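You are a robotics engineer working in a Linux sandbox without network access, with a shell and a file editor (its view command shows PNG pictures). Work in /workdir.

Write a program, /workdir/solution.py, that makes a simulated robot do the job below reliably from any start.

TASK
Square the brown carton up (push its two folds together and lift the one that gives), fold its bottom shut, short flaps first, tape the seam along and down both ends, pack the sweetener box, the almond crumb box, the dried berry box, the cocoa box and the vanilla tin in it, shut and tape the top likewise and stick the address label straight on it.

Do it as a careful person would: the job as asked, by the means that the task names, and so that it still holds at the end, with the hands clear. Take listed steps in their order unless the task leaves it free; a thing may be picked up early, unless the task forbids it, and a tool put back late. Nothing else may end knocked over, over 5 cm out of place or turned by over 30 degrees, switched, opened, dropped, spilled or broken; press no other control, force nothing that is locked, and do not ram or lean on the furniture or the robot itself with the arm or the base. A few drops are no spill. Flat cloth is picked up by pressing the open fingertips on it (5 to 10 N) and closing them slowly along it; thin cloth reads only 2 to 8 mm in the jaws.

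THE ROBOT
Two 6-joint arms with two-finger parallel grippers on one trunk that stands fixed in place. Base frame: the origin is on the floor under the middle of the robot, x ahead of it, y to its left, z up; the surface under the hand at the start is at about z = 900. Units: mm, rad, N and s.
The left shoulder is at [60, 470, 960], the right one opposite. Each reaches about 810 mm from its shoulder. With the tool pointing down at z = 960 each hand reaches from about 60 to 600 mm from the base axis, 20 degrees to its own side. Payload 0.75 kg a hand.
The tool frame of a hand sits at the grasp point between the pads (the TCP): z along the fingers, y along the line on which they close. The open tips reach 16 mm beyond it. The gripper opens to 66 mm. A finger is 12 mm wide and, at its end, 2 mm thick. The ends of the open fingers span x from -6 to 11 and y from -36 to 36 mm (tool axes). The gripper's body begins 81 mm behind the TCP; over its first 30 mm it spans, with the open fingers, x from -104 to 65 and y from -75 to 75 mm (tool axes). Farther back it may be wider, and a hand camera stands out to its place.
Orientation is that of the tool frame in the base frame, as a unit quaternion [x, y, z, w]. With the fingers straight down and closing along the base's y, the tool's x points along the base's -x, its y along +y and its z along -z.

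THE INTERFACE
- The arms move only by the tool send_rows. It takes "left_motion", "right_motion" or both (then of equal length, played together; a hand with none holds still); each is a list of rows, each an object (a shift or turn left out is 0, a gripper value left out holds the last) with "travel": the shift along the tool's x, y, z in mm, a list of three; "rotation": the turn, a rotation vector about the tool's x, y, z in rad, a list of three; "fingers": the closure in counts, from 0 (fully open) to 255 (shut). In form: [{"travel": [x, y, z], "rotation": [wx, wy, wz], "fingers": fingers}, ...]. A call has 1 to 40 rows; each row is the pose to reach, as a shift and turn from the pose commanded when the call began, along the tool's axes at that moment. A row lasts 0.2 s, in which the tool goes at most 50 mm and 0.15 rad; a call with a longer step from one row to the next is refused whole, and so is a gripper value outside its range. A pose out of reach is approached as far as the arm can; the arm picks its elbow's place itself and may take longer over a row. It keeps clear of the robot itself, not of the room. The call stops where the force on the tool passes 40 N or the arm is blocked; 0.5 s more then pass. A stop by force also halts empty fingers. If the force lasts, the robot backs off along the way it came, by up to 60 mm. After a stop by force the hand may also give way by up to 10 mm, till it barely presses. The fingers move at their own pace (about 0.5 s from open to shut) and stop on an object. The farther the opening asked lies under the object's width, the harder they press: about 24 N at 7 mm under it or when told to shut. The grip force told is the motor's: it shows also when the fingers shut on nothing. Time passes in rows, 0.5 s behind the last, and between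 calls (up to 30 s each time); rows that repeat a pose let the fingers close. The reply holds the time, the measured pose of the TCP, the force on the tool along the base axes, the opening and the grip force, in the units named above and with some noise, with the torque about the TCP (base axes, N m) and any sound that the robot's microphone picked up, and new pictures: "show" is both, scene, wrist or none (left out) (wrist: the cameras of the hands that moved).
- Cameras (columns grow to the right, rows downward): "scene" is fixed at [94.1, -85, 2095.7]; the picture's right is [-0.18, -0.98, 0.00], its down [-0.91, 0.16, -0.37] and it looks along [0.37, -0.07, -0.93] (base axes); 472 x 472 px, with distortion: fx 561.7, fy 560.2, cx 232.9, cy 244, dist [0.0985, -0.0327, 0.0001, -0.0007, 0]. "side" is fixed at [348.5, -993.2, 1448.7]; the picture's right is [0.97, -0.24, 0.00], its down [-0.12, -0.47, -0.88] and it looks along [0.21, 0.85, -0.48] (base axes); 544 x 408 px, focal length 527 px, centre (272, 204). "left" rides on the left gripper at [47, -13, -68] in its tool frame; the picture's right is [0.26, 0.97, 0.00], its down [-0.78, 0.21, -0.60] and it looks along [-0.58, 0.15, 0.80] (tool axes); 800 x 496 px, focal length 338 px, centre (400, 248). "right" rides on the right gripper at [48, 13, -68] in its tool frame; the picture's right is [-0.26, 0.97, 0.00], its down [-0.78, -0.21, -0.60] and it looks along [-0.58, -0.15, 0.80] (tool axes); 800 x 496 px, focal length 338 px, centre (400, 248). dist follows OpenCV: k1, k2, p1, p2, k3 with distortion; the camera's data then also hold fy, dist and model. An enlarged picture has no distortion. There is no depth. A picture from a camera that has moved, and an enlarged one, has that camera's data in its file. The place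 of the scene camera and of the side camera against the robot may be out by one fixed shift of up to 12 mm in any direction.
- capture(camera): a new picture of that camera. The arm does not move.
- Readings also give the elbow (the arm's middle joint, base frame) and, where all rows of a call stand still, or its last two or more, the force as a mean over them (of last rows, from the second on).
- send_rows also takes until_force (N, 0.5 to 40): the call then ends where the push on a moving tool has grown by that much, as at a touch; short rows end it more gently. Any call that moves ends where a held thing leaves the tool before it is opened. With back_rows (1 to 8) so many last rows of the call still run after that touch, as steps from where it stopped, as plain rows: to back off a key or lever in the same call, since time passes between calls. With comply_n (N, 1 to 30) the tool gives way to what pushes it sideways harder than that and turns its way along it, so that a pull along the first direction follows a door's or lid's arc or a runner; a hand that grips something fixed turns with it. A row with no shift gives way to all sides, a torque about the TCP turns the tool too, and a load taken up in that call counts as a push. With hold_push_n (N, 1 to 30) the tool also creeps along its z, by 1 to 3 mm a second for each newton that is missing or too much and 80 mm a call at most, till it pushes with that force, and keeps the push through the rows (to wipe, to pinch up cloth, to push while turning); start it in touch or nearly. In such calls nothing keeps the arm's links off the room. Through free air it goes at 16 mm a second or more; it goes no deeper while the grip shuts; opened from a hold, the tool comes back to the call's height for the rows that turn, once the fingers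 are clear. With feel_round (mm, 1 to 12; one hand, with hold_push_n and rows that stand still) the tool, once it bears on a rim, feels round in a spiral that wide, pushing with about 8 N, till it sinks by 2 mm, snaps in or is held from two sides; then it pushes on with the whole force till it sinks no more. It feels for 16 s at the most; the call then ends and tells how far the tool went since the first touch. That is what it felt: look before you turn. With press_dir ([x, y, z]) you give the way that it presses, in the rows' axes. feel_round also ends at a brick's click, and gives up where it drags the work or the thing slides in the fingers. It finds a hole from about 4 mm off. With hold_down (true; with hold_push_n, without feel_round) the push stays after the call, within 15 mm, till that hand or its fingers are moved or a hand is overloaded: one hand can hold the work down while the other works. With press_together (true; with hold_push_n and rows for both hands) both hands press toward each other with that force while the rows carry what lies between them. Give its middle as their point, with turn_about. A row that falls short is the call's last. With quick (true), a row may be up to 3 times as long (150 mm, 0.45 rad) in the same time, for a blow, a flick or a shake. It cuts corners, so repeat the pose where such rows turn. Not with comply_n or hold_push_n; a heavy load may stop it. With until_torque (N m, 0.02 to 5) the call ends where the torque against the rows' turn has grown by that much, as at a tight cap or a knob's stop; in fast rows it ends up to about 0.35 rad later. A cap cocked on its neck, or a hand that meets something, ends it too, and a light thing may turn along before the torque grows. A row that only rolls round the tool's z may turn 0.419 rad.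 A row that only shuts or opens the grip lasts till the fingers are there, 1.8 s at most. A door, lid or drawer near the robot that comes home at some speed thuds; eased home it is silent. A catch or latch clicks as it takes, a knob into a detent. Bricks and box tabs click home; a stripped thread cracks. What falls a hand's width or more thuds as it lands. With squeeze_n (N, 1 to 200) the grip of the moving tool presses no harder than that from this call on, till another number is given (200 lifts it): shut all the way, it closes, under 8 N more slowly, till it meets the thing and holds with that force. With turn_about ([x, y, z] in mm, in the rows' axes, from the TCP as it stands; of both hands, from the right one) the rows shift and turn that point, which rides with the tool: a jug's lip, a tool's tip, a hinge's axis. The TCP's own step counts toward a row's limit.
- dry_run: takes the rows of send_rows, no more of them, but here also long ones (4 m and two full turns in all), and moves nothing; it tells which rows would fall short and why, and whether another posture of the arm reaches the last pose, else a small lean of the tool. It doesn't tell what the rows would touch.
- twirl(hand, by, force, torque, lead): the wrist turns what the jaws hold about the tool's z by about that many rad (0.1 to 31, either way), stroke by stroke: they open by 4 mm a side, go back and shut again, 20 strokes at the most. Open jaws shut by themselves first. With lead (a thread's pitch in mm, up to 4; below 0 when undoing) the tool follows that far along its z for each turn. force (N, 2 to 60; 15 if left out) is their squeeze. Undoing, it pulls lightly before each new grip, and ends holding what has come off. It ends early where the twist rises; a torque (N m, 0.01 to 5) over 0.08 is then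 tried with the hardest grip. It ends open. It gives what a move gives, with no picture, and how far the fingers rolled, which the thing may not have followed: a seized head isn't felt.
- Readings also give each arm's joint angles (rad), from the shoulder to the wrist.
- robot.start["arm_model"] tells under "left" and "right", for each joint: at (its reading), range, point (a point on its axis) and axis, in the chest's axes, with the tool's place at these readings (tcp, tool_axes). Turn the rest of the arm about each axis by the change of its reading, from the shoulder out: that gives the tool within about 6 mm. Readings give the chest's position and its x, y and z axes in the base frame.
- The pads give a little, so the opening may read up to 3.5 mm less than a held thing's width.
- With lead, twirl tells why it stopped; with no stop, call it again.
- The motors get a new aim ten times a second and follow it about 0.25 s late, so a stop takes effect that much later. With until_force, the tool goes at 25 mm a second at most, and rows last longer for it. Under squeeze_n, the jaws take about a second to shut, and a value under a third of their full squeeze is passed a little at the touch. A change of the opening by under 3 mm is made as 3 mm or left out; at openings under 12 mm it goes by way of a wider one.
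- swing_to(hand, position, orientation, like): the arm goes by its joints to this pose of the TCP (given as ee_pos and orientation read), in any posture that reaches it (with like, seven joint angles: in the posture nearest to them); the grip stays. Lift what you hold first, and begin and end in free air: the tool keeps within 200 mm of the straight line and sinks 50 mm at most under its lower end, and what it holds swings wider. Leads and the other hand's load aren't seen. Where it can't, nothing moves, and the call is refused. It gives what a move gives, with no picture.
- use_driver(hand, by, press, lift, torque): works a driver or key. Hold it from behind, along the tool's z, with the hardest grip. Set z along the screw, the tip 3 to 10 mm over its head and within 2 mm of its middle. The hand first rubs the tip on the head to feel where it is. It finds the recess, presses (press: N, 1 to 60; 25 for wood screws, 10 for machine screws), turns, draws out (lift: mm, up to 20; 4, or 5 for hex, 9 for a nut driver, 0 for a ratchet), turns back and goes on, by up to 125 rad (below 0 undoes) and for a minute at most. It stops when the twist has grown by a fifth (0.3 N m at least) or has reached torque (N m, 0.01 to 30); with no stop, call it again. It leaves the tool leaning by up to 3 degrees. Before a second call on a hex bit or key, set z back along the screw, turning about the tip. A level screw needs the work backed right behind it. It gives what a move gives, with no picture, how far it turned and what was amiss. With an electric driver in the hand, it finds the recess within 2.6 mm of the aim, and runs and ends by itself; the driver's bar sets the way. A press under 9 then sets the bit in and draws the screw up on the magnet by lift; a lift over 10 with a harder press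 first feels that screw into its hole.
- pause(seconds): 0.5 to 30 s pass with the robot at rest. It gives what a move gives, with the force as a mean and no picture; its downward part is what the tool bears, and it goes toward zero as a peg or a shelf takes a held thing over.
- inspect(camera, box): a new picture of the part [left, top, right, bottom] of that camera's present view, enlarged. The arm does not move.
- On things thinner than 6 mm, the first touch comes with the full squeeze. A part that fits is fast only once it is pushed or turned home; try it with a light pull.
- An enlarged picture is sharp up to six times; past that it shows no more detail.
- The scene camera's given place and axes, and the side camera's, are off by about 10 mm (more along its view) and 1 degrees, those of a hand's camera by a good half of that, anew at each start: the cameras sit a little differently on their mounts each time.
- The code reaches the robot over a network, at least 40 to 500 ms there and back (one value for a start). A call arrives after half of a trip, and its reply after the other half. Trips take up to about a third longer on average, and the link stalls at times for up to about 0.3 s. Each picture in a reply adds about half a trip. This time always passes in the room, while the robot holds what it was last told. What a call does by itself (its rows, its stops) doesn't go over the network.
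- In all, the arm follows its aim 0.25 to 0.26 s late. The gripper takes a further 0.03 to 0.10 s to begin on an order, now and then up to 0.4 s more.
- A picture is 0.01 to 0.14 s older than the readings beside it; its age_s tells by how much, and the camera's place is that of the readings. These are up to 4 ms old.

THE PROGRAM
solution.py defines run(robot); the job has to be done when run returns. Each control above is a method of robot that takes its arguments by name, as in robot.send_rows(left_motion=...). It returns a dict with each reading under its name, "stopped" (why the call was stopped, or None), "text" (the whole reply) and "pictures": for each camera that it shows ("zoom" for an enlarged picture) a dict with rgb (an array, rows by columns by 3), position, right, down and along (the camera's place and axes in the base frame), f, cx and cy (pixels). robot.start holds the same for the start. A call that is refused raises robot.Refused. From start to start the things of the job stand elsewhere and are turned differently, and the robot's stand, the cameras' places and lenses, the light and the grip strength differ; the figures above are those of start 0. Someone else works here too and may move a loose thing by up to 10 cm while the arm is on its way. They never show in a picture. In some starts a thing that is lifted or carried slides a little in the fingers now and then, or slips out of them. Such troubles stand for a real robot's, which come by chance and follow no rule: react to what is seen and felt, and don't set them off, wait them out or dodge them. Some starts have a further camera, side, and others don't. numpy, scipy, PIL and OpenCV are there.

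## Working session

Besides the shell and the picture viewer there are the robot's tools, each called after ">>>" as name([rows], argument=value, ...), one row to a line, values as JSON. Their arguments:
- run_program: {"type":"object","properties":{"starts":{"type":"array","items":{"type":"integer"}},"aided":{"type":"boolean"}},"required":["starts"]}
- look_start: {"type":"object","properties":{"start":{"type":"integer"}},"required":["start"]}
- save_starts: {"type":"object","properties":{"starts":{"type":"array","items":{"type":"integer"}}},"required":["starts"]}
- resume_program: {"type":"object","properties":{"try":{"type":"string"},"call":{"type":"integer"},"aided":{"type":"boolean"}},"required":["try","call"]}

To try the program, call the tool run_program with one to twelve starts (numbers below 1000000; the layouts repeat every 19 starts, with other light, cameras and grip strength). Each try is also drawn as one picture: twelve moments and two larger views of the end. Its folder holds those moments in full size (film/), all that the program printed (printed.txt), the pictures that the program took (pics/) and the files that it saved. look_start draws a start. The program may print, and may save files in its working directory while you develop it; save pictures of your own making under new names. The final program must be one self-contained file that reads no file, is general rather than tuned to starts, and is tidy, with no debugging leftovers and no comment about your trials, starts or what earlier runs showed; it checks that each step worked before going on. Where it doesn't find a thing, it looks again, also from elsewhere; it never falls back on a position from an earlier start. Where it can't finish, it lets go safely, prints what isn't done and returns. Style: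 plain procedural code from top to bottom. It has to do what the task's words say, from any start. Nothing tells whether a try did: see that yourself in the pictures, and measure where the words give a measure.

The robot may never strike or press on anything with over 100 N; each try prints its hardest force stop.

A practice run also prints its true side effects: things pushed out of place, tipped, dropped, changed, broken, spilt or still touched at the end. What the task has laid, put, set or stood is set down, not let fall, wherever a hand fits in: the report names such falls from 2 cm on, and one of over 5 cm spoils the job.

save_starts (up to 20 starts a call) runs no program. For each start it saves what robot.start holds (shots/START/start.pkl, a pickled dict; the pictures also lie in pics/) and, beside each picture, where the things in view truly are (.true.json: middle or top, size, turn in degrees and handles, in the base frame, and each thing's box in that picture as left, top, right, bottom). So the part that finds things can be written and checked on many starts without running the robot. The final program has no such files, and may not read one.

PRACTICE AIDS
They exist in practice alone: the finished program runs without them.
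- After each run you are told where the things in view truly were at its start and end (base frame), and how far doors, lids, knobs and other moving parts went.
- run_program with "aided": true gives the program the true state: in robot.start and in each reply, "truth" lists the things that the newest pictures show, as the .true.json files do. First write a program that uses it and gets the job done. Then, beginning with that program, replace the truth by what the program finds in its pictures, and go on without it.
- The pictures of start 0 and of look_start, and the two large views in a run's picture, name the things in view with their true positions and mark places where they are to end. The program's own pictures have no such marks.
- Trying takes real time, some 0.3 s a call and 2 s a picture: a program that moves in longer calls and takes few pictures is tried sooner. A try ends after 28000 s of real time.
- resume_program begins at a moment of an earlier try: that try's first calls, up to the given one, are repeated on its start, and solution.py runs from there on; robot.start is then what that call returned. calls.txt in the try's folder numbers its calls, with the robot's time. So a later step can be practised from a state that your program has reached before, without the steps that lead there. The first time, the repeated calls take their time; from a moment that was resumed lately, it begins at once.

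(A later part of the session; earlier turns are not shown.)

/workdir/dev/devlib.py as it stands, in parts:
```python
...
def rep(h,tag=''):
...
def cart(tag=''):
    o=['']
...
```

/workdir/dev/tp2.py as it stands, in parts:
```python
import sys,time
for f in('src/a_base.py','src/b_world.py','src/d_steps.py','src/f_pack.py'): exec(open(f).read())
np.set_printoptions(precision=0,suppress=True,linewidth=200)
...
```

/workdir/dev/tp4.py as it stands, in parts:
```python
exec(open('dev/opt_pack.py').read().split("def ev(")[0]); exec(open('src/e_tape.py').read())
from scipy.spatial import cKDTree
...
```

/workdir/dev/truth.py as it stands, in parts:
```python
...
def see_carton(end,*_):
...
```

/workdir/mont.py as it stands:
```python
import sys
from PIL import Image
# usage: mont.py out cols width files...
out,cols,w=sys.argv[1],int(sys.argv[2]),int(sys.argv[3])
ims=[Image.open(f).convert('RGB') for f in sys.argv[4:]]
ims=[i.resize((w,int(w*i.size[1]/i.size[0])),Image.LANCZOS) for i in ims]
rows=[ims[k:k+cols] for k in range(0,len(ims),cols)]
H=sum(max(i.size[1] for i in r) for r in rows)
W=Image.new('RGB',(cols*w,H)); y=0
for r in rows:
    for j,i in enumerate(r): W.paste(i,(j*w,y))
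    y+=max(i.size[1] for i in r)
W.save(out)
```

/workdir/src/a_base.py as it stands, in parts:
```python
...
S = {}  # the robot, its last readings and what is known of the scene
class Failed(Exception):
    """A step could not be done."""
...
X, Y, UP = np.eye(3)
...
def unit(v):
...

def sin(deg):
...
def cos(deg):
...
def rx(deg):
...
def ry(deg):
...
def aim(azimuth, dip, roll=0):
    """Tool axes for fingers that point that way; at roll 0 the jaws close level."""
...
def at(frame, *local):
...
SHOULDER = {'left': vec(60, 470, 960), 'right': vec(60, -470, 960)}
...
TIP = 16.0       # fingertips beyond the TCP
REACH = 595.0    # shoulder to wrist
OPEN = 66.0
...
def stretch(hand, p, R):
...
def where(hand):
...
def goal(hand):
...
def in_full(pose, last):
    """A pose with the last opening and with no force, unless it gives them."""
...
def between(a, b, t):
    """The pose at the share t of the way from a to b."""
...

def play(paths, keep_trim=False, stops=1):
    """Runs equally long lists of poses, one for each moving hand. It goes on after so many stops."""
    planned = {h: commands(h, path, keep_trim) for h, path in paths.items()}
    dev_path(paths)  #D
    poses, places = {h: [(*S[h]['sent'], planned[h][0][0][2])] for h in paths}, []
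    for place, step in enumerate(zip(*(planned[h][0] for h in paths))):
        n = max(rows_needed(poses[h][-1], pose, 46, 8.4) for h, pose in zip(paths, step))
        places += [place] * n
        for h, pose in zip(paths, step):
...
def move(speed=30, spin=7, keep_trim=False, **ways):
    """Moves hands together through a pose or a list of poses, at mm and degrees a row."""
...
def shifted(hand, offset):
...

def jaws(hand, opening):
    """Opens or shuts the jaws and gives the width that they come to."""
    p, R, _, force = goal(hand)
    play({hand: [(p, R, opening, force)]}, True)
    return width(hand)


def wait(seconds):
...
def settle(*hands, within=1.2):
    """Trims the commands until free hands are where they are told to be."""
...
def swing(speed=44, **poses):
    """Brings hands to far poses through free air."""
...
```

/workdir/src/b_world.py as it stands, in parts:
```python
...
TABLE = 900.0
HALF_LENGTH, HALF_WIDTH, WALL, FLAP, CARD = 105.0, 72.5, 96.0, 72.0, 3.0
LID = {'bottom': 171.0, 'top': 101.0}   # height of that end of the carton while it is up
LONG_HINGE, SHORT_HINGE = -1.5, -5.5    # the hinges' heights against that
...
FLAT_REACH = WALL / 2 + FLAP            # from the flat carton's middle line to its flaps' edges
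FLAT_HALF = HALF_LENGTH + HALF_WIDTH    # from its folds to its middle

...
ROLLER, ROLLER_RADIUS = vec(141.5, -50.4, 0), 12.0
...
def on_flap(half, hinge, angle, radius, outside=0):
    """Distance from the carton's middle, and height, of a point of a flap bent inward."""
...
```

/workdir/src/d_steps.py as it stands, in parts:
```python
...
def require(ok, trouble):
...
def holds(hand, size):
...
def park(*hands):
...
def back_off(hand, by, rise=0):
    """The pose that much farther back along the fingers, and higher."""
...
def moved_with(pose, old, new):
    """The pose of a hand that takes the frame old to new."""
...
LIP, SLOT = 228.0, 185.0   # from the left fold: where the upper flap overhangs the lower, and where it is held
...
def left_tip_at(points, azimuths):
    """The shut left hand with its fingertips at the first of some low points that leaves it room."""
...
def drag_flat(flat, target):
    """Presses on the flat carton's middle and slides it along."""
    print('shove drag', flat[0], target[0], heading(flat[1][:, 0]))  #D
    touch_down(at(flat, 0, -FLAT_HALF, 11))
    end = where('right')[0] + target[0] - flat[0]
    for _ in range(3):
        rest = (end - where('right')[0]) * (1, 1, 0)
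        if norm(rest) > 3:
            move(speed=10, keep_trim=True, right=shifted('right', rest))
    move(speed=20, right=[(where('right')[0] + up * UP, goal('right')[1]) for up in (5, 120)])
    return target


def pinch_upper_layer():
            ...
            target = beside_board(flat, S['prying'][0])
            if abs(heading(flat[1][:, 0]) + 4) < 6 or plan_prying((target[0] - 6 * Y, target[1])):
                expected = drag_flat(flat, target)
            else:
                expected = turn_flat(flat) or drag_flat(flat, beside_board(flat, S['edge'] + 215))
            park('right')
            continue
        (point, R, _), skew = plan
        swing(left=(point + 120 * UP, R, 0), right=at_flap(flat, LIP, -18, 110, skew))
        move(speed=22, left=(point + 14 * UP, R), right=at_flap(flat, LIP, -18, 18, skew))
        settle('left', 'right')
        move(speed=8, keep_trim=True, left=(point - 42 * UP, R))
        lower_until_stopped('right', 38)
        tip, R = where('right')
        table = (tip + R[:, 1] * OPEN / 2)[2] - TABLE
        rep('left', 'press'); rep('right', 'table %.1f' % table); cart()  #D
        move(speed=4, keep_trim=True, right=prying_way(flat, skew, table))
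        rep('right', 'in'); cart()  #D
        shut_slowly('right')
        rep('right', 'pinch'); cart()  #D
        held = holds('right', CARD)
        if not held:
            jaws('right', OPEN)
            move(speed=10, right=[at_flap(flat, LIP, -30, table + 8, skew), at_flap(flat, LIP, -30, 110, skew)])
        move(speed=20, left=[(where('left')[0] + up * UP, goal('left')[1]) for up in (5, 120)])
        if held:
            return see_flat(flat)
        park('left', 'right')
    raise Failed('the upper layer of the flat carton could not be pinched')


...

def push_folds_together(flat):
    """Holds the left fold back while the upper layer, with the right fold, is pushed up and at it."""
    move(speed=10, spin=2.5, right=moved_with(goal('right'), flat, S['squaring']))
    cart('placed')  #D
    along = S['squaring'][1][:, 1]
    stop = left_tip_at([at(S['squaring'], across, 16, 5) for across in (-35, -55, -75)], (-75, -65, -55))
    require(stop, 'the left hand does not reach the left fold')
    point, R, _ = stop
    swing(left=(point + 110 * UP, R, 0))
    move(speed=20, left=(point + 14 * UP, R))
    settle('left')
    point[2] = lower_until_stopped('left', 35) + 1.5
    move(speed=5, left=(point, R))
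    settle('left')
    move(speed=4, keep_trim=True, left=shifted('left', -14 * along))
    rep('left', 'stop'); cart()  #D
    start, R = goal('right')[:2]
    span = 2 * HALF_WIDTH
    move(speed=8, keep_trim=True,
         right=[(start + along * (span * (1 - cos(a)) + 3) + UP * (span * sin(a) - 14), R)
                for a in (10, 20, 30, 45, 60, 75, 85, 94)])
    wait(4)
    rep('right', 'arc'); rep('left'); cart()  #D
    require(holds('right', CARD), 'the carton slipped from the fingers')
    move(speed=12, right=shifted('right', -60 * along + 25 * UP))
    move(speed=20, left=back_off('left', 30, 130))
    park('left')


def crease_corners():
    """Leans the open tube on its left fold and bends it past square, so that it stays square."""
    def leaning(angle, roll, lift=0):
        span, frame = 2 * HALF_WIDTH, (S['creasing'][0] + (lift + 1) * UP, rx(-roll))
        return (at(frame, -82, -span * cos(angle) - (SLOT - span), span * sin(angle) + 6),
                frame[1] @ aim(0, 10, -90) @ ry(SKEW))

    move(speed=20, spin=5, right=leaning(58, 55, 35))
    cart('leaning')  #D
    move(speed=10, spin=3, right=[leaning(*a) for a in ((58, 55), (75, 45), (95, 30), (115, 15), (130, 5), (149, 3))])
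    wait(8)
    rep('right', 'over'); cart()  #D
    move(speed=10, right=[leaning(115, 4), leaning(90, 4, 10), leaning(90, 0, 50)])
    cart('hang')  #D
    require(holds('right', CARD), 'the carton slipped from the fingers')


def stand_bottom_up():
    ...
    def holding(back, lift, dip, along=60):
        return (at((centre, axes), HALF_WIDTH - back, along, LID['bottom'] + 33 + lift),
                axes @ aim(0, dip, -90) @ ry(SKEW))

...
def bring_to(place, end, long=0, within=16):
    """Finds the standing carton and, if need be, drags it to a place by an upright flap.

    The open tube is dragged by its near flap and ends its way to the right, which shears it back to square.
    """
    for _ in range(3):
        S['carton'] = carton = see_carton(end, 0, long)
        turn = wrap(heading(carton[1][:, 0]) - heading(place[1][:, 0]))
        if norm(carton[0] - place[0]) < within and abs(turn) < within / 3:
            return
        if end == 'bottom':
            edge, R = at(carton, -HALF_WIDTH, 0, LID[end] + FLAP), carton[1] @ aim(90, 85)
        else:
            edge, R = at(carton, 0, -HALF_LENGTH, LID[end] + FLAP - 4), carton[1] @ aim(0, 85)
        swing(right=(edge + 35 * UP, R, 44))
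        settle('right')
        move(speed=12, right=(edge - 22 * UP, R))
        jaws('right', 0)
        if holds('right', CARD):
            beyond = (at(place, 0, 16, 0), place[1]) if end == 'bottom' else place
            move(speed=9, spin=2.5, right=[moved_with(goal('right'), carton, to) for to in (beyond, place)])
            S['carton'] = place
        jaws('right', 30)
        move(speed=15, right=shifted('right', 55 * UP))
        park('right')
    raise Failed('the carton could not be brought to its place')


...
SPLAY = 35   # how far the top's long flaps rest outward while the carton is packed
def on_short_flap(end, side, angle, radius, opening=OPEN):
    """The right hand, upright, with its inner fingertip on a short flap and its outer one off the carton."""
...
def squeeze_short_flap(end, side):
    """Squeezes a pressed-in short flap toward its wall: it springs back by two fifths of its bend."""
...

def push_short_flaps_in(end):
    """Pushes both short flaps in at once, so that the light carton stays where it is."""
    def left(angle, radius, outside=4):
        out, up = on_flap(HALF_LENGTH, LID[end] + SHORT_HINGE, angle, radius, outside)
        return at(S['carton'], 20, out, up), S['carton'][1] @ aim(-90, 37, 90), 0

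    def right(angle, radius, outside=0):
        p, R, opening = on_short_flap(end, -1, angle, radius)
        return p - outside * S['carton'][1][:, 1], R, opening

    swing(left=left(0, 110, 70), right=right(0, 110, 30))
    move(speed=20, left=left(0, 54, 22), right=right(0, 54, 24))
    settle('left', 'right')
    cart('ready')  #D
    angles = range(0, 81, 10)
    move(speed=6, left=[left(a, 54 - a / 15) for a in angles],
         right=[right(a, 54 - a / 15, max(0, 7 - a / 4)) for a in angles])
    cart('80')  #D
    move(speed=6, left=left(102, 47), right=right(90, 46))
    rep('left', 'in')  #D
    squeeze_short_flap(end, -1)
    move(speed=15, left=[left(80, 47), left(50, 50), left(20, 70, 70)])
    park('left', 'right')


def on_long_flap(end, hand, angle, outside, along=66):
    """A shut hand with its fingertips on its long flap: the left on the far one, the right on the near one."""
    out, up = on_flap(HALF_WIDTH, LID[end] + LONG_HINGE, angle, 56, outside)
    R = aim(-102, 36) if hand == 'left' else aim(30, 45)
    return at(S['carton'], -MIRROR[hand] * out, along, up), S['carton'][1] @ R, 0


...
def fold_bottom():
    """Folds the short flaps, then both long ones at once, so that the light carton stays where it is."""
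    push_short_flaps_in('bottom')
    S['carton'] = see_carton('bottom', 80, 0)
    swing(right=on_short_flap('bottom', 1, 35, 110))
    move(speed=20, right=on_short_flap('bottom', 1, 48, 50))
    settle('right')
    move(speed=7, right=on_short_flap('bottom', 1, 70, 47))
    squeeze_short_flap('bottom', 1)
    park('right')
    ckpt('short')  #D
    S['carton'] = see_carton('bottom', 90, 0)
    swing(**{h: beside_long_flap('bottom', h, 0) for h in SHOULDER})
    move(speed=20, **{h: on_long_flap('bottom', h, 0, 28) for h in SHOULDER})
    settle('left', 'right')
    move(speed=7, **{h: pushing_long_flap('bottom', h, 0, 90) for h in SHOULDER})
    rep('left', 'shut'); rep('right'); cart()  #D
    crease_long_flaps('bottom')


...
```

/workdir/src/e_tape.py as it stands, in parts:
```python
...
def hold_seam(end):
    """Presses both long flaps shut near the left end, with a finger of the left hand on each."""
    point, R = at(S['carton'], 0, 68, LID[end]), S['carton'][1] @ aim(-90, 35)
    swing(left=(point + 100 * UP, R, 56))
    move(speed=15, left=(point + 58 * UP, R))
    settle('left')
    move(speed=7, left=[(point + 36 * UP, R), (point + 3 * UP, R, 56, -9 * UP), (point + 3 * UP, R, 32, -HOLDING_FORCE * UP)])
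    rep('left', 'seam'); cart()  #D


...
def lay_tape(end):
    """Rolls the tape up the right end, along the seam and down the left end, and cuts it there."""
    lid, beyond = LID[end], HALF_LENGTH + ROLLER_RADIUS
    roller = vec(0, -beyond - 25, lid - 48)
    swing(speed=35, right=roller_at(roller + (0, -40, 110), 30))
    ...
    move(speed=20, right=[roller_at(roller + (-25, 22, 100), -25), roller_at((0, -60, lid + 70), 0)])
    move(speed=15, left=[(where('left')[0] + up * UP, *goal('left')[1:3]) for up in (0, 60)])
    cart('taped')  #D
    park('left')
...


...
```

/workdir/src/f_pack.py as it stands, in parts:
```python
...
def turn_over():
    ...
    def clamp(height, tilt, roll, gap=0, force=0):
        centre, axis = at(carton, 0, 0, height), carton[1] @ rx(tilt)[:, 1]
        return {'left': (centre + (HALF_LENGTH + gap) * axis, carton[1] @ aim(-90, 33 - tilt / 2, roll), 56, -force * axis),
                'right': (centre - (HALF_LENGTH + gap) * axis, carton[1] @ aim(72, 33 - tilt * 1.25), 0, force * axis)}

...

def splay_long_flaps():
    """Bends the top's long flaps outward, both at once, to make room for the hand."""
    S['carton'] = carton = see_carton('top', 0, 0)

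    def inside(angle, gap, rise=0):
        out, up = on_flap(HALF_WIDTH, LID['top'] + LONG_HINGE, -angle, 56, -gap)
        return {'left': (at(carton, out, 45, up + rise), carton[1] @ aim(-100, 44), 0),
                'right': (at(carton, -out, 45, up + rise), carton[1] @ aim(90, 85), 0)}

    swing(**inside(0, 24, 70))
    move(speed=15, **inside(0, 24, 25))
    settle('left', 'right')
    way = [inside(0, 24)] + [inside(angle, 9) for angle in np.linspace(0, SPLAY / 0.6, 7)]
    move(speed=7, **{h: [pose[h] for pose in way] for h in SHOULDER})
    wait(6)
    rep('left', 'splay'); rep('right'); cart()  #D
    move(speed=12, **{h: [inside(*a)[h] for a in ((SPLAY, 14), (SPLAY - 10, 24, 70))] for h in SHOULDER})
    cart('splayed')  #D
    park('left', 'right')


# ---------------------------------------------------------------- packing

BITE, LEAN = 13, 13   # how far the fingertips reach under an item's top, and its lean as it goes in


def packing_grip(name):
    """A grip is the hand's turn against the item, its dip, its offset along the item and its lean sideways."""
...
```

```bash
cd /workdir; cat dev/devlib.py dev/r1.py dev/mk.py dev/truth.py dev/dry.py
```

```text
# ---- development aids
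import pickle
from PIL import Image
np.set_printoptions(precision=1, suppress=True, linewidth=200)
def dev_note(r):
    S['now']={t['name']:t for t in r.get('truth',[])} if 'truth' in r else S.get('now',{})
    S.setdefault('truth',{}).update(S['now'])
    if r.get('stopped'): print('  STOP',S['calls'],r['stopped'])
    if r.get('heard'): print('  HEARD',S['calls'],r['heard'])
    if 'short' in r.get('text','').split('truth')[0]: print('  SHORT',S['calls'],[l for l in r['text'].split('\n') if 'short' in l][:2])
def dev_reach(h,p,R,q,q0):
    global Q_LOW,Q_HIGH
    a,b=Q_LOW,Q_HIGH; Q_LOW,Q_HIGH=a-9,b+9; print('  REACH',h,p,R[:,2]*100,round(stretch(h,p,R)),'from',q0,'to',inverse(h,p,within_reach(h,p,R))); Q_LOW,Q_HIGH=a,b
def dev_path(paths): pass
def ckpt(name):
    st={k:v for k,v in S.items() if k not in('robot','read')}
    pickle.dump(st,open(f'ck_{name}.pkl','wb')); print('CKPT',name,S['calls'],'t',S['read'].get('t'))
def rep(h,tag=''):
    e=np.degrees(rotvec(where(h)[1]@goal(h)[1].T))
    print(S['calls'],tag,h[0],where(h)[0].round(),'lag',lag(h),'rot %.1f'%norm(e),'F',vec(S['read'][h+'_wrist_force']).astype(int),'w',width(h))
def cart(tag=''):
    o=['']
    for n,t in S.get('now',{}).items():
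        if n=='brown carton': o[0]=f"C{vec(t['centre']).astype(int)} y{t['yaw']:.0f} t{t['tilt']}"
        elif n.startswith('brown carton') and 'now' in t and abs(t['now'])>=1.5:
            w=n.split(); o.append(w[2][0].upper()+w[3][0]+f"={t['now']:.0f}")
    print('   ',S['calls'],tag,' '.join(o[:1]+sorted(o[1:])))
def tell(word,tag=''):
    for n,t in S.get('now',{}).items():
        if word in n: print('   ',tag,n,t['centre'],t.get('yaw'),t.get('tilt'),t.get('handles',''))
def snap(cam,P=None,rad=200,name='s'):
    if S.get('dry') or cam not in S['dcams'] and P is not None: return
    if P is None: p=note(S['robot'].capture(camera=cam))['pictures'][cam]
    else:
        c=S['dcams'][cam]; d=P-vec(c['position']); z=d@vec(c['along']); h,w=c['shape']
        u=vec(c['cx']+c['f']*(d@vec(c['right']))/z,c['cy']+c['f']*(d@vec(c['down']))/z); s=min(h/2,rad*c['f']/z); sx=s*w/h
        u=np.clip(u,[sx,s],[w-sx,h-s])
        p=note(S['robot'].inspect(camera=cam,box=[int(max(0,u[0]-sx)),int(max(0,u[1]-s)),int(min(w,u[0]+sx)),int(min(h,u[1]+s))]))['pictures']['zoom']
    Image.fromarray(p['rgb']).save(name+'.png')
def dev_begin(robot):
    S.update(robot=robot,read=dict(robot.start),heard=[],calls=0)
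    if STATES: S.update(min(STATES,key=lambda st: norm(forward('right',st['right']['q'])[0]-where('right')[0])+norm(forward('left',st['left']['q'])[0]-where('left')[0])+sum(norm(vec(t['centre'])-vec(st['truth'][t['name']]['centre'])) for t in robot.start.get('truth',[]) if t['name'] in st['truth'] and 'centre' in t)))
    else:
        S['dcams']={k:{**{a:b for a,b in c.items() if a!='rgb'},'shape':c['rgb'].shape[:2]} for k,c in robot.start['pictures'].items() if k in('scene','side')}
        for h in SHOULDER: restart_arm(h)
    for h in SHOULDER: S[h]={**EMPTY,**S[h]}; S[h]['goal']=in_full(S[h]['goal'],S[h]['goal'])
    dev_note(robot.start)
import builtins
def dev_quiet():
    "prints go to log.txt; only CKPT/FAILED/STOP lines to stdout"
    if S.get('dry'): return
    f=open('log.txt','w')
    def p(*a,**k):
        builtins.print(*a,file=f,flush=True)
        if str(a[0]).strip().startswith(('FAILED','STOP','!')): builtins.print(*a)
    globals()['print']=p
def run(robot):
    dev_begin(robot); dev_quiet()
    steps=[('survey',lambda:(survey(),plan_places())),('pinch',lambda:S.update(flat=pinch_upper_layer())),('open',lambda:push_folds_together(S['flat'])),
      ('crease',crease_corners),('stand',lambda:(stand_bottom_up(),bring_to(S['bench'],'bottom',within=22))),('long',fold_bottom),('taped',lambda:tape('bottom')),
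      ('flipped',turn_over),('splayed',lambda:(bring_to(S['bench'],'top',within=25),splay_long_flaps(),bring_to(S['packing'],'top',-SPLAY)))]+[(n.split()[0],lambda n=n:pack(n)) for n in ITEMS]+[
      ('top',lambda:(bring_to(S['bench'],'top',-SPLAY),fold_top())),('taped2',lambda:tape('top')),('labelled',stick_label)]
    try:
        for k,(name,f) in enumerate(steps):
            if k<S.get('step',0): continue
            f(); S['step']=k+1; ckpt(name)
            if name==globals().get('UNTIL'): return
        dev_show('top','end')
    except Failed as e:
        if S.get('dry'): raise
        print('FAILED',name,e)
#!/usr/bin/env python3
"mk.py [run:ckpt ...] runner.py -> solution.py (src/a_base, vision given by $V, steps, devlib, runner)"
import sys,os,pickle,base64,zlib,glob
a=sys.argv[1:]; sts=[]
while ':' in a[0]:
    run,ck=a.pop(0).split(':'); d=sorted(glob.glob(f'/workdir/runs/{run}')+glob.glob(f'/workdir/runs/{run}_*'))[0]
    st=pickle.load(open(f'{d}/ck_{ck}.pkl','rb')); print(d.split('/')[-1],'call',st['calls']); sts.append(st)
pre='import pickle,base64,zlib\nSTATES=pickle.loads(zlib.decompress(base64.b64decode(%r)))\n'%base64.b64encode(zlib.compress(pickle.dumps(sts))).decode()
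fs=['src/a_base.py','src/b_world.py']+os.environ.get('V','dev/truth.py').split()+sorted(f[9:] for f in glob.glob('/workdir/src/[d-y]_*.py'))+['dev/devlib.py']+['dev/'+f for f in a]
open('/workdir/solution.py','w').write(pre+''.join(open('/workdir/'+f).read()+'\n' for f in fs))
# ---- perception by the true state (development)
def T(name): return S['truth'].get(name) or S['truth'].get('brown carton '+name)
def dev_fresh():
    if not S.get('dry'): wait(0.5)
def dev_noise(f,mm=2.0,deg=1.0):
    g=np.random.default_rng(S['calls']); return f[0]+vec(*g.normal(0,mm,2),0),rz(g.normal(0,deg))@f[1]
def dev_item(name):
    t=T(name); return flat_frame(*t['centre'][:2],wrap(t['yaw']+90,180),t['centre'][2]-ITEMS[name][0][2]/2)
def survey():
    park('left','right')
    if not T('red tape gun') and not S.get('dry'):
        swing(right=(vec(380,-600,1100),aim(0,70))); note(S['robot'].capture(camera='right')); park('right')
    for n in ITEMS: S[n]=dev_item(n)
    s=S['sweetener box']; S['board']=(at(s,-90,45,-14),s[1])
    S['edge']=330 if s[0][0]>590 else 280; S['label']=see_label(); S['gun']=see_gun()
def see_label():
    t=T('address label'); return flat_frame(*t['centre'][:2],t['yaw']+90,TABLE+LABEL_HEIGHT)
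def see_gun():
    t=T('red tape gun'); return flat_frame(*t['centre'][:2],t['yaw'],TABLE+GUN_HEIGHT)
def see_item(name):
    if S.get('dry'): return S[name]
    return dev_noise(dev_item(name))
def see_flat(expected=None):
    if S.get('dry') and expected: return expected
    t=T('brown carton'); f=flat_frame(*t['centre'][:2],t['yaw']+90)
    return dev_noise((at(f,0,105,0),f[1]))
def see_carton(end,*_):
    if S.get('dry'): return S['carton']
    f,b,l=[vec(T(n)['centre'])*[1,1,0] for n in('brown carton','back wall','left wall')]
    o=(f+b)/2; a=wrap(heading(l-o)-90,180); a2=wrap(heading(b-f),180)
    print('    carton',o[:2],'psi %.1f shear %.1f'%(a,wrap(a2-a,180)))
    return dev_noise(flat_frame(*o[:2],a))
def dev_roller_true():
    t=T('red tape gun'); c,h=vec(t['centre']),vec(t['handles'][0])
    G=where('right')[1]@GRIP.T; want=unit(c-h); have=unit(G@vec(94,17,0))
    G=rot(np.cross(have,want))@G
    return local(S['carton'],c+G@ROLLER)
def dev_roller():
    if not S.get('dry') and 'red tape gun' in S['now']:
        p,R=where('right'); print('       true roller',dev_roller_true(),'read',local(S['carton'],p+R@S['right']['lever']))
def see_roller(expected):
    if S.get('dry'): return expected
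    dev_roller(); return dev_roller_true()
def label_is_off():
    return S.get('dry') or norm(vec(T('address label')['centre'])-S['label'][0])>30
def dev_show(end,tag):
    if S.get('dry'): return
    c=see_carton(end); snap('scene',at(c,0,0,LID[end]),170,end+'_'+tag+'_scene'); snap('side',at(c,0,0,LID[end]-30),150,end+'_'+tag+'_side')
    swing(left=(at(c,0,190,LID[end]+40),c[1]@aim(-90,30),OPEN)); snap('left',None,0,end+'_'+tag+'_left'); park('left')
"dry.py [starts]: runs ../solution.py against a kinematic stand-in; reports reach and clearance"
import sys,os,io,json,glob,pickle,contextlib,traceback,numpy as np
from scipy.spatial.transform import Rotation as Rot
src=open('/workdir/solution.py').read(); code=compile(src,'solution.py','exec'); L=src.split('\n')
os.makedirs('/tmp/dry',exist_ok=True); os.chdir('/tmp/dry')
ALL=os.environ.get('ALL'); OLD=('pinch_upper_layer','push_folds_together','touch_down')
V='-v' in sys.argv; starts=[int(a) for a in sys.argv[1:] if a!='-v'] or [0,1,2,3,4,5,6,7,8,9,10,11,12,14,15]
def segd(a,b,c,d):
    P=a+(b-a)*np.linspace(0,1,12)[:,None]; Q=c+(d-c)*np.linspace(0,1,12)[:,None]
    return np.linalg.norm(P[:,None]-Q[None],axis=2).min()
for s in starts:
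    G={}; exec(code,G); S=G['S']
    st=pickle.load(open(f'/workdir/shots/{s}/start.pkl','rb')); tr={}
    for f in glob.glob(f'/workdir/shots/{s}/pics/*.true.json'):
        t=json.load(open(f))
        for x in (t if isinstance(t,list) else t['things']): tr[x['name']]=x
    c=tr['sweetener box']['centre']
    tr.setdefault('red tape gun',{'name':'red tape gun','centre':[c[0]-92,c[1]-646,929],'yaw':0})
    st['truth']=list(tr.values()); clock=[0]
    class R:
        start=st
        class Refused(Exception): pass
        def rd(s):
            r={'text':'','stopped':None,'truth':[],'t':clock[0]}
            for h in('left','right'):
                p,Rm,w=S[h]['goal'][:3]; r[h+'_ee_pos']=p-Rm[:,2]*16; r[h+'_orientation']=Rot.from_matrix(Rm).as_quat(); r[h+'_joint angles']=np.insert(S[h]['q'],2,0); r[h+'_grip_width']=w
            return r
        def send_rows(s,**k): clock[0]+=.9+.2*len(next(iter(k.values()))); return s.rd()
        def pause(s,seconds): clock[0]+=seconds; return s.rd()
    worst={}
    def stepname():
        names=[f.name for f in traceback.extract_stack() if f.filename=='solution.py' and f.name not in('play','move','swing','jaws','settle','park','run','<lambda>')]
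        return names[-1] if names else 'run'
    def pts(h,p,Rm,w):
        P=G['hand_points'](h,w); P[:,:3]=p+P[:,:3]@Rm.T; q=G['inverse'](h,p,Rm)
        if q is not None:
            _,_,e,wr=G['forward'](h,q); P=np.vstack([P,[[*(wr+(e-wr)*t),38] for t in np.linspace(.1,1,8)]])
        return P
    def dev_path(paths):
        if 'gun' not in S: return
        nm=stepname(); n=len(next(iter(paths.values())))
        def put(k,d):
            if d<worst.get((nm,k),999): worst[nm,k]=d
        for i in sorted({*range(0,n,2),n-1}):
            P={}
            for h in('left','right'):
                p,Rm,w=G['in_full'](paths[h][i],S[h]['goal'])[:3] if h in paths else S[h]['goal'][:3]; R2=G['within_reach'](h,p,Rm); P[h]=pts(h,p,R2,w)
                if h in paths: put(h[0]+'lean',-np.degrees(np.linalg.norm(G['rotvec'](Rm.T@R2)))*10+30)
            put('arms',(np.linalg.norm(P['left'][:,None,:3]-P['right'][None,:,:3],axis=2)-P['left'][:,None,3]-P['right'][None,:,3]).min())
            fr=[f for f,_ in traceback.walk_stack(None) if f.f_code.co_name in('pick','relay','put_in')]; but=fr[0].f_locals['name'] if fr else None
            obs=dict(zip(['table','back','board','feeder','label','gun']+[n[:5] for n in G['ITEMS'] if n in S and n!=but],G['surroundings'](but)))
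            if nm in('take_gun','put_gun_back','lay_tape','roll'): del obs['gun']
            if 'label' in nm: del obs['label']
            for h in paths:
                for k,o in obs.items(): put(h[0]+k,G['distance'](P[h][np.r_[12:72,84:len(P[h])]],o))
    G['dev_path']=dev_path
    G['holds']=lambda *a: True
    for f in('rep','cart','tell','snap','ckpt'): G[f]=lambda *a,**k: None
    G['round_corner']=lambda r,st,le,pr: r+G['vec'](0,*st)*2+G['vec'](0,*st)/5*12*(pr[0]>0)+G['vec'](0,*pr)*(22 if pr[0] else 13)+G['vec'](0,*st)/5*10*(pr[0]==0)
    G['require']=lambda *a: None
    def low(hand,most,step=7):
        G['move'](**{hand:G['shifted'](hand,-G['UP']*most*.4)}); return G['goal'](hand)[0][2]
    G['lower_until_stopped']=low
    if 'dry_patch' in G: G['dry_patch'](G)
    S['dry']=True; out=io.StringIO(); msg='ok'
    try:
        with contextlib.redirect_stdout(out): G['run'](R())
    except Exception as e:
        tb=[f for f in traceback.extract_tb(e.__traceback__) if f.filename=='solution.py' and f.name not in('play','move','commands','<dictcomp>','run')]
        msg='FAIL '+repr(e)[:150]+''.join('\n     '+f.name+': '+L[f.lineno-1].strip()[:110] for f in tb[-2:])+''.join('\n   '+l for l in out.getvalue().split('\n') if 'REACH' in l)
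    if V: print(out.getvalue())
    print(s,f"{S['calls']} calls {clock[0]:.0f}s",msg,' '.join(f'{a[:14]}/{b}={d:.0f}' if 'lean' not in b else f'{a[:14]}/{b}={(30-d)/10:.0f}' for (a,b),d in worst.items() if (ALL or a not in OLD) and d<(4 if 'table' in b else 10) and 'lean' not in b or (ALL or a not in OLD) and 'lean' in b and d<-40))
```

```bash
cd /workdir; python3 - <<'EOF'
import re
def sub(f,a,b,n=1):
    s=open(f).read(); assert s.count(a)>=1,(f,a); s=s.replace(a,b) if n==0 else s.replace(a,b,n); open(f,'w').write(s)
A,B,D,E,F,G=['src/'+x for x in('a_base.py','b_world.py','d_steps.py','e_tape.py','f_pack.py','g_label.py')]
sub(A,"REACH = 595.0 ","REACH = 590.0 ")
sub(A,"def play(paths, keep_trim=False, stops=1):","def play(paths, keep_trim=False, stops=3):")
sub(A,"""    for h in SHOULDER:
        first = in_full(paths[h][0], goal(h))
        paths[h] = [between(goal(h), first, k / 5) for k in range(1, 5)] + paths[h]
    play(""","""    for h in SHOULDER:
        poses = [goal(h)] + [in_full(pose, goal(h)) for pose in paths[h]]
        paths[h] = [between(a, b, (k + 1) / n) for a, b, n in zip(poses, poses[1:], [5, 3, 2] + [1] * length)
                    for k in range(n)]
    play(""")
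sub(A,"""def jaws(hand, opening):""","""def above(hand, pose, rise):
    \"\"\"A pose that much higher, and nearer to the shoulder where the arm would be at full stretch.\"\"\"
    p, R = pose[0] + rise * UP, pose[1]
    inward = unit((SHOULDER[hand] - p) * (1, 1, 0))
    while stretch(hand, p, R) > max(REACH - rise / 4, 560):
        p = p + 2 * inward
    return p, R, *pose[2:3]


def lift_off(hand, rise, speed=18):
    \"\"\"Takes the pressure off a hand, where it is, and raises it.\"\"\"
    pose = where(hand)[0], *goal(hand)[1:3]
    move(speed=speed, **{hand: [above(hand, pose, up) for up in (4, 16, rise)]})


def jaws(hand, opening):""")
sub(B,"HALF_LENGTH, HALF_WIDTH, WALL, FLAP, CARD = 105.0, 72.5, 96.0, 72.0, 3.0",
 "WALL, FLAP, CARD = 96.0, 72.0, 3.0\nLONG_WALL, SHORT_WALL = 210.0, 145.0    # from fold to fold\nHALF_LENGTH, HALF_WIDTH = 107.0, 74.0   # from the carton's middle to the middle of its walls")
sub(B,"FLAT_HALF = HALF_LENGTH + HALF_WIDTH    # from its folds to its middle","FLAT_HALF = (LONG_WALL + SHORT_WALL) / 2")
sub(D,"""        swing(left=(point + 120 * UP, R, 0), right=""","""        swing(left=above('left', (point, R, 0), 120), right=""")
sub(D,"""        move(speed=20, left=[(where('left')[0] + up * UP, goal('left')[1]) for up in (5, 120)])
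        if held:
""","""        if held:
            move(speed=6, right=shifted('right', -12 * UP))
        lift_off('left', 120)
        if held:
""")
sub(D,"""    move(speed=20, right=[(where('right')[0] + up * UP, goal('right')[1]) for up in (5, 120)])
    return target""","""    lift_off('right', 120)
    return target""")
s=open(D).read()
a=s.index("def push_folds_together"); b=s.index("def crease_corners")
s=s[:a]+'''def push_folds_together(flat):
    """Holds the left fold while the upper layer, with the right fold, is lifted and pushed at it."""
    move(speed=10, spin=2.5, right=moved_with(goal('right'), flat, S['squaring']))
    cart('placed')  #D
    along = S['squaring'][1][:, 1]
    stop = left_tip_at([at(S['squaring'], across, -15, 9) for across in (-30, -42, -60)], (-75, -65, -55))
    require(stop, 'the left hand does not reach the left fold')
    point, R, _ = stop
    swing(left=above('left', stop, 110))
    move(speed=20, left=(point + 18 * UP, R))
    settle('left')
    move(speed=6, keep_trim=True, left=[(point, R), (point, R, 0, -8 * UP)])
    rep('left', 'stop'); cart()  #D
    start, R = goal('right')[:2]
    move(speed=8, keep_trim=True, right=[(start + SHORT_WALL * (along * (1 - cos(a)) + UP * sin(a)), R)
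                                         for a in (10, 20, 30, 45)])
    rep('right', 'arc45'); rep('left'); cart()  #D
    move(speed=8, keep_trim=True, right=[(start + SHORT_WALL * (along * (1 - cos(a)) + UP * (sin(a) - .02)), R)
                                         for a in (60, 75, 88)])
    wait(4)
    rep('right', 'arc'); rep('left'); cart()  #D
    require(holds('right', CARD), 'the carton slipped from the fingers')
    move(speed=12, right=shifted('right', -60 * along + 25 * UP))
    lift_off('left', 130)
    park('left')


'''+s[b:]
s=s.replace("""        span, frame = 2 * HALF_WIDTH, (S['creasing'][0] + (lift + 1) * UP, rx(-roll))
        return (at(frame, -82, -span * cos(angle) - (SLOT - span), span * sin(angle) + 6),""","""        frame = S['creasing'][0] + (lift + 1) * UP, rx(-roll)
        return (at(frame, -82, SHORT_WALL * (1 - cos(angle)) - SLOT, SHORT_WALL * sin(angle) + 6),""")
s=s.replace("at((centre, axes), HALF_WIDTH - back, along,","at((centre, axes), SHORT_WALL / 2 - back, along,")
s=s.replace("beyond = (at(place, 0, 16, 0), place[1])","beyond = (at(place, 0, 34, 0), place[1])")
a=s.index("def push_short_flaps_in"); b=s.index("def on_long_flap")
s=s[:a]+'''def bend_short_flap(side):
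    """Pinches one of the bottom's short flaps and bends it in as far as the hand has room."""
    def holding(angle, radius=52):
        out, up = on_flap(HALF_LENGTH, LID['bottom'] + SHORT_HINGE, angle, radius)
        return at(S['carton'], 22, side * out, up), S['carton'][1] @ rx(side * angle) @ aim(0, 82)

    for _ in range(3):
        S['carton'] = see_carton('bottom', 0, 0)
        swing(right=(*holding(0, 112), 44))
        settle('right')
        move(speed=12, right=holding(0))
        jaws('right', 0)
        bent = holds('right', CARD)
        if bent:
            move(speed=8, spin=4, right=[holding(a) for a in range(10, 51, 10)])
            wait(4)
            rep('right', 'bent'); cart()  #D
            move(speed=8, spin=5, right=[holding(a) for a in (40, 28)])
        jaws('right', 26)
        move(speed=15, right=back_off('right', 60))
        cart('free')  #D
        park('right')
        if bent:
            return
    raise Failed('a short flap could not be pinched')


def push_short_flaps_in(end):
    """Pushes both short flaps in at once, so that the light carton stays where it is."""
    def left(angle, radius, outside=4):
        out, up = on_flap(HALF_LENGTH, LID[end] + SHORT_HINGE, angle, radius, outside)
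        return at(S['carton'], 20, out, up), S['carton'][1] @ aim(-90, 37, 90), 0

    def right(angle, radius, outside=0):
        p, R, opening = on_short_flap(end, -1, angle, radius)
        return p - outside * S['carton'][1][:, 1], R, opening

    swing(left=left(0, 110, 70), right=right(0, 110, 10))
    move(speed=20, left=left(10, 54, 14), right=right(10, 54, 12))
    settle('left', 'right')
    cart('ready')  #D
    angles = range(20, 81, 10)
    move(speed=6, left=[left(a, 54 - a / 15) for a in angles],
         right=[right(a, 54 - a / 15, max(0, 7 - a / 4)) for a in angles])
    cart('80')  #D
    move(speed=6, left=left(102, 47), right=right(90, 46))
    rep('left', 'in')  #D
    squeeze_short_flap(end, -1)
    move(speed=15, left=[left(80, 47), left(50, 50), left(20, 70, 70)])
    park('left', 'right')


'''+s[b:]
s=s.replace("""    push_short_flaps_in('bottom')
""","""    for side in (1, -1):
        bend_short_flap(side)
    S['carton'] = see_carton('bottom', 25, 0)
    push_short_flaps_in('bottom')
""")
open(D,'w').write(s)
sub(E,"lid, beyond = LID[end], HALF_LENGTH + ROLLER_RADIUS","lid, beyond = LID[end], HALF_LENGTH + CARD / 2 + ROLLER_RADIUS")
sub(E,"swing(left=(point + 100 * UP, R, 56))","swing(left=above('left', (point, R, 56), 100))")
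sub(E,"    move(speed=15, left=[(where('left')[0] + up * UP, *goal('left')[1:3]) for up in (0, 60)])\n","    lift_off('left', 60)\n")
s=open(F).read()
a=s.index("def splay_long_flaps"); b=s.index("# ---------------------------------------------------------------- packing")
s=s[:a]+'''def splay_long_flaps():
    """Bends the top's long flaps outward to make room: the right hand pinches one, the left hooks the other."""
    S['carton'] = carton = see_carton('top', 0, 0)

    def bending(angle, gap, rise=0):
        far, near = (on_flap(HALF_WIDTH, LID['top'] + LONG_HINGE, -angle, *a) for a in ((56, -gap), (52 + rise,)))
        return {'left': (at(carton, far[0], 42, far[1] + rise), carton[1] @ aim(-100, 44), 0),
                'right': (at(carton, -near[0], 38, near[1]), carton[1] @ ry(-angle) @ aim(-90, 85))}

    swing(left=bending(0, 24, 70)['left'], right=(*bending(0, 24, 70)['right'], 44))
    move(speed=15, **bending(0, 24, 35))
    settle('left', 'right')
    move(speed=12, **bending(0, 24))
    jaws('right', 0)
    require(holds('right', CARD), 'a long flap could not be pinched')
    way = [bending(angle, 9) for angle in np.linspace(0, SPLAY / 0.6, 7)]
    move(speed=7, spin=4, **{h: [pose[h] for pose in way] for h in SHOULDER})
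    wait(6)
    rep('left', 'splay'); rep('right'); cart()  #D
    move(speed=10, spin=5, **bending(SPLAY, 14))
    jaws('right', 26)
    move(speed=15, left=bending(SPLAY - 10, 24, 70)['left'], right=back_off('right', 70))
    cart('splayed')  #D
    park('left', 'right')


'''+s[b:]
s=s.replace("(HALF_LENGTH + gap) * axis","(HALF_LENGTH + CARD / 2 + gap) * axis")
open(F,'w').write(s)
EOF
echo "UNTIL=None" > dev/u.py; python3 dev/mk.py r1.py u.py && python3 dev/dry.py 0 1 6 7 10 15
```

```text
0 420 calls 1186s ok lift_off/ltable=-33 lift_off/lboard=9 squeeze_short_/rlean=12 take_gun/rtable=4 lay_tape/rlean=10 splay_long_fla/llean=13 pick/llean=8 pick/lalmon=8 relay/llean=8 pick/rlean=12 peel_label/lfeeder=7
1 394 calls 1117s ok lift_off/ltable=-34 lift_off/lboard=-5 lift_off/lvanil=-1 take_gun/rtable=4 splay_long_fla/llean=17 pick/llean=10 pick/lalmon=8 relay/llean=14 pick/rlean=9 peel_label/lfeeder=7
6 418 calls 1163s ok lift_off/ltable=-33 take_gun/rtable=4 turn_over/rgun=-6 relay/llean=11 pick/rlean=9 peel_label/lfeeder=7
7 412 calls 1165s ok lift_off/ltable=-34 lift_off/lboard=-5 take_gun/rtable=4 splay_long_fla/llean=17 pick/llean=10 pick/lalmon=8 relay/llean=14 pick/rlean=9 peel_label/lfeeder=7
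10 412 calls 1151s ok lift_off/ltable=-33 take_gun/rtable=4 pick/llean=10 relay/llean=9 peel_label/lfeeder=7
15 400 calls 1131s ok lift_off/ltable=-34 lift_off/lboard=-5 take_gun/rtable=4 splay_long_fla/llean=17 pick/llean=10 pick/lalmon=8 relay/llean=14 pick/rlean=9 peel_label/lfeeder=7
```

```bash
cd /workdir; python3 - <<'EOF'
s=open('src/d_steps.py').read()
s=s.replace("move(speed=8, keep_trim=True, left=(point - 42 * UP, R))","move(speed=8, keep_trim=True, left=[(point, R), (point, R, 0, -9 * UP)])")
open('src/d_steps.py','w').write(s)
EOF
rm -f pics/m.png; python3 mont.py pics/m.png 5 380 $(for i in 0 1 2 3 4 5 6 7 8 9 10 11 12 13 14 15 16 17 18; do ls shots/$i/pics/*scene.png | head -1; done); ls shots/0/pics; ls runs | tail -8; ls runs/062_start0 runs/062_start0/pics
```

```text
000_left.json
000_left.png
000_left.true.json
000_right.json
000_right.png
000_right.true.json
000_scene.json
000_scene.png
000_scene.true.json
000_side.json
000_side.png
000_side.true.json
060_start15
061_start0
062_start0
062_start1
062_start10
062_start15
062_start6
062_start7
runs/062_start0:
bottom_a.png
calls.txt
ck_crease.pkl
ck_hoverbottom.pkl
ck_long.pkl
ck_open.pkl
ck_pinch.pkl
ck_short.pkl
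ck_stand.pkl
ck_survey.pkl
film
film.png
log.txt
pics
printed.txt
solution.py

runs/062_start0/pics:
000_left.json
000_left.png
000_right.json
000_right.png
000_scene.json
000_scene.png
000_side.json
000_side.png
164_zoom.json
164_zoom.png
```

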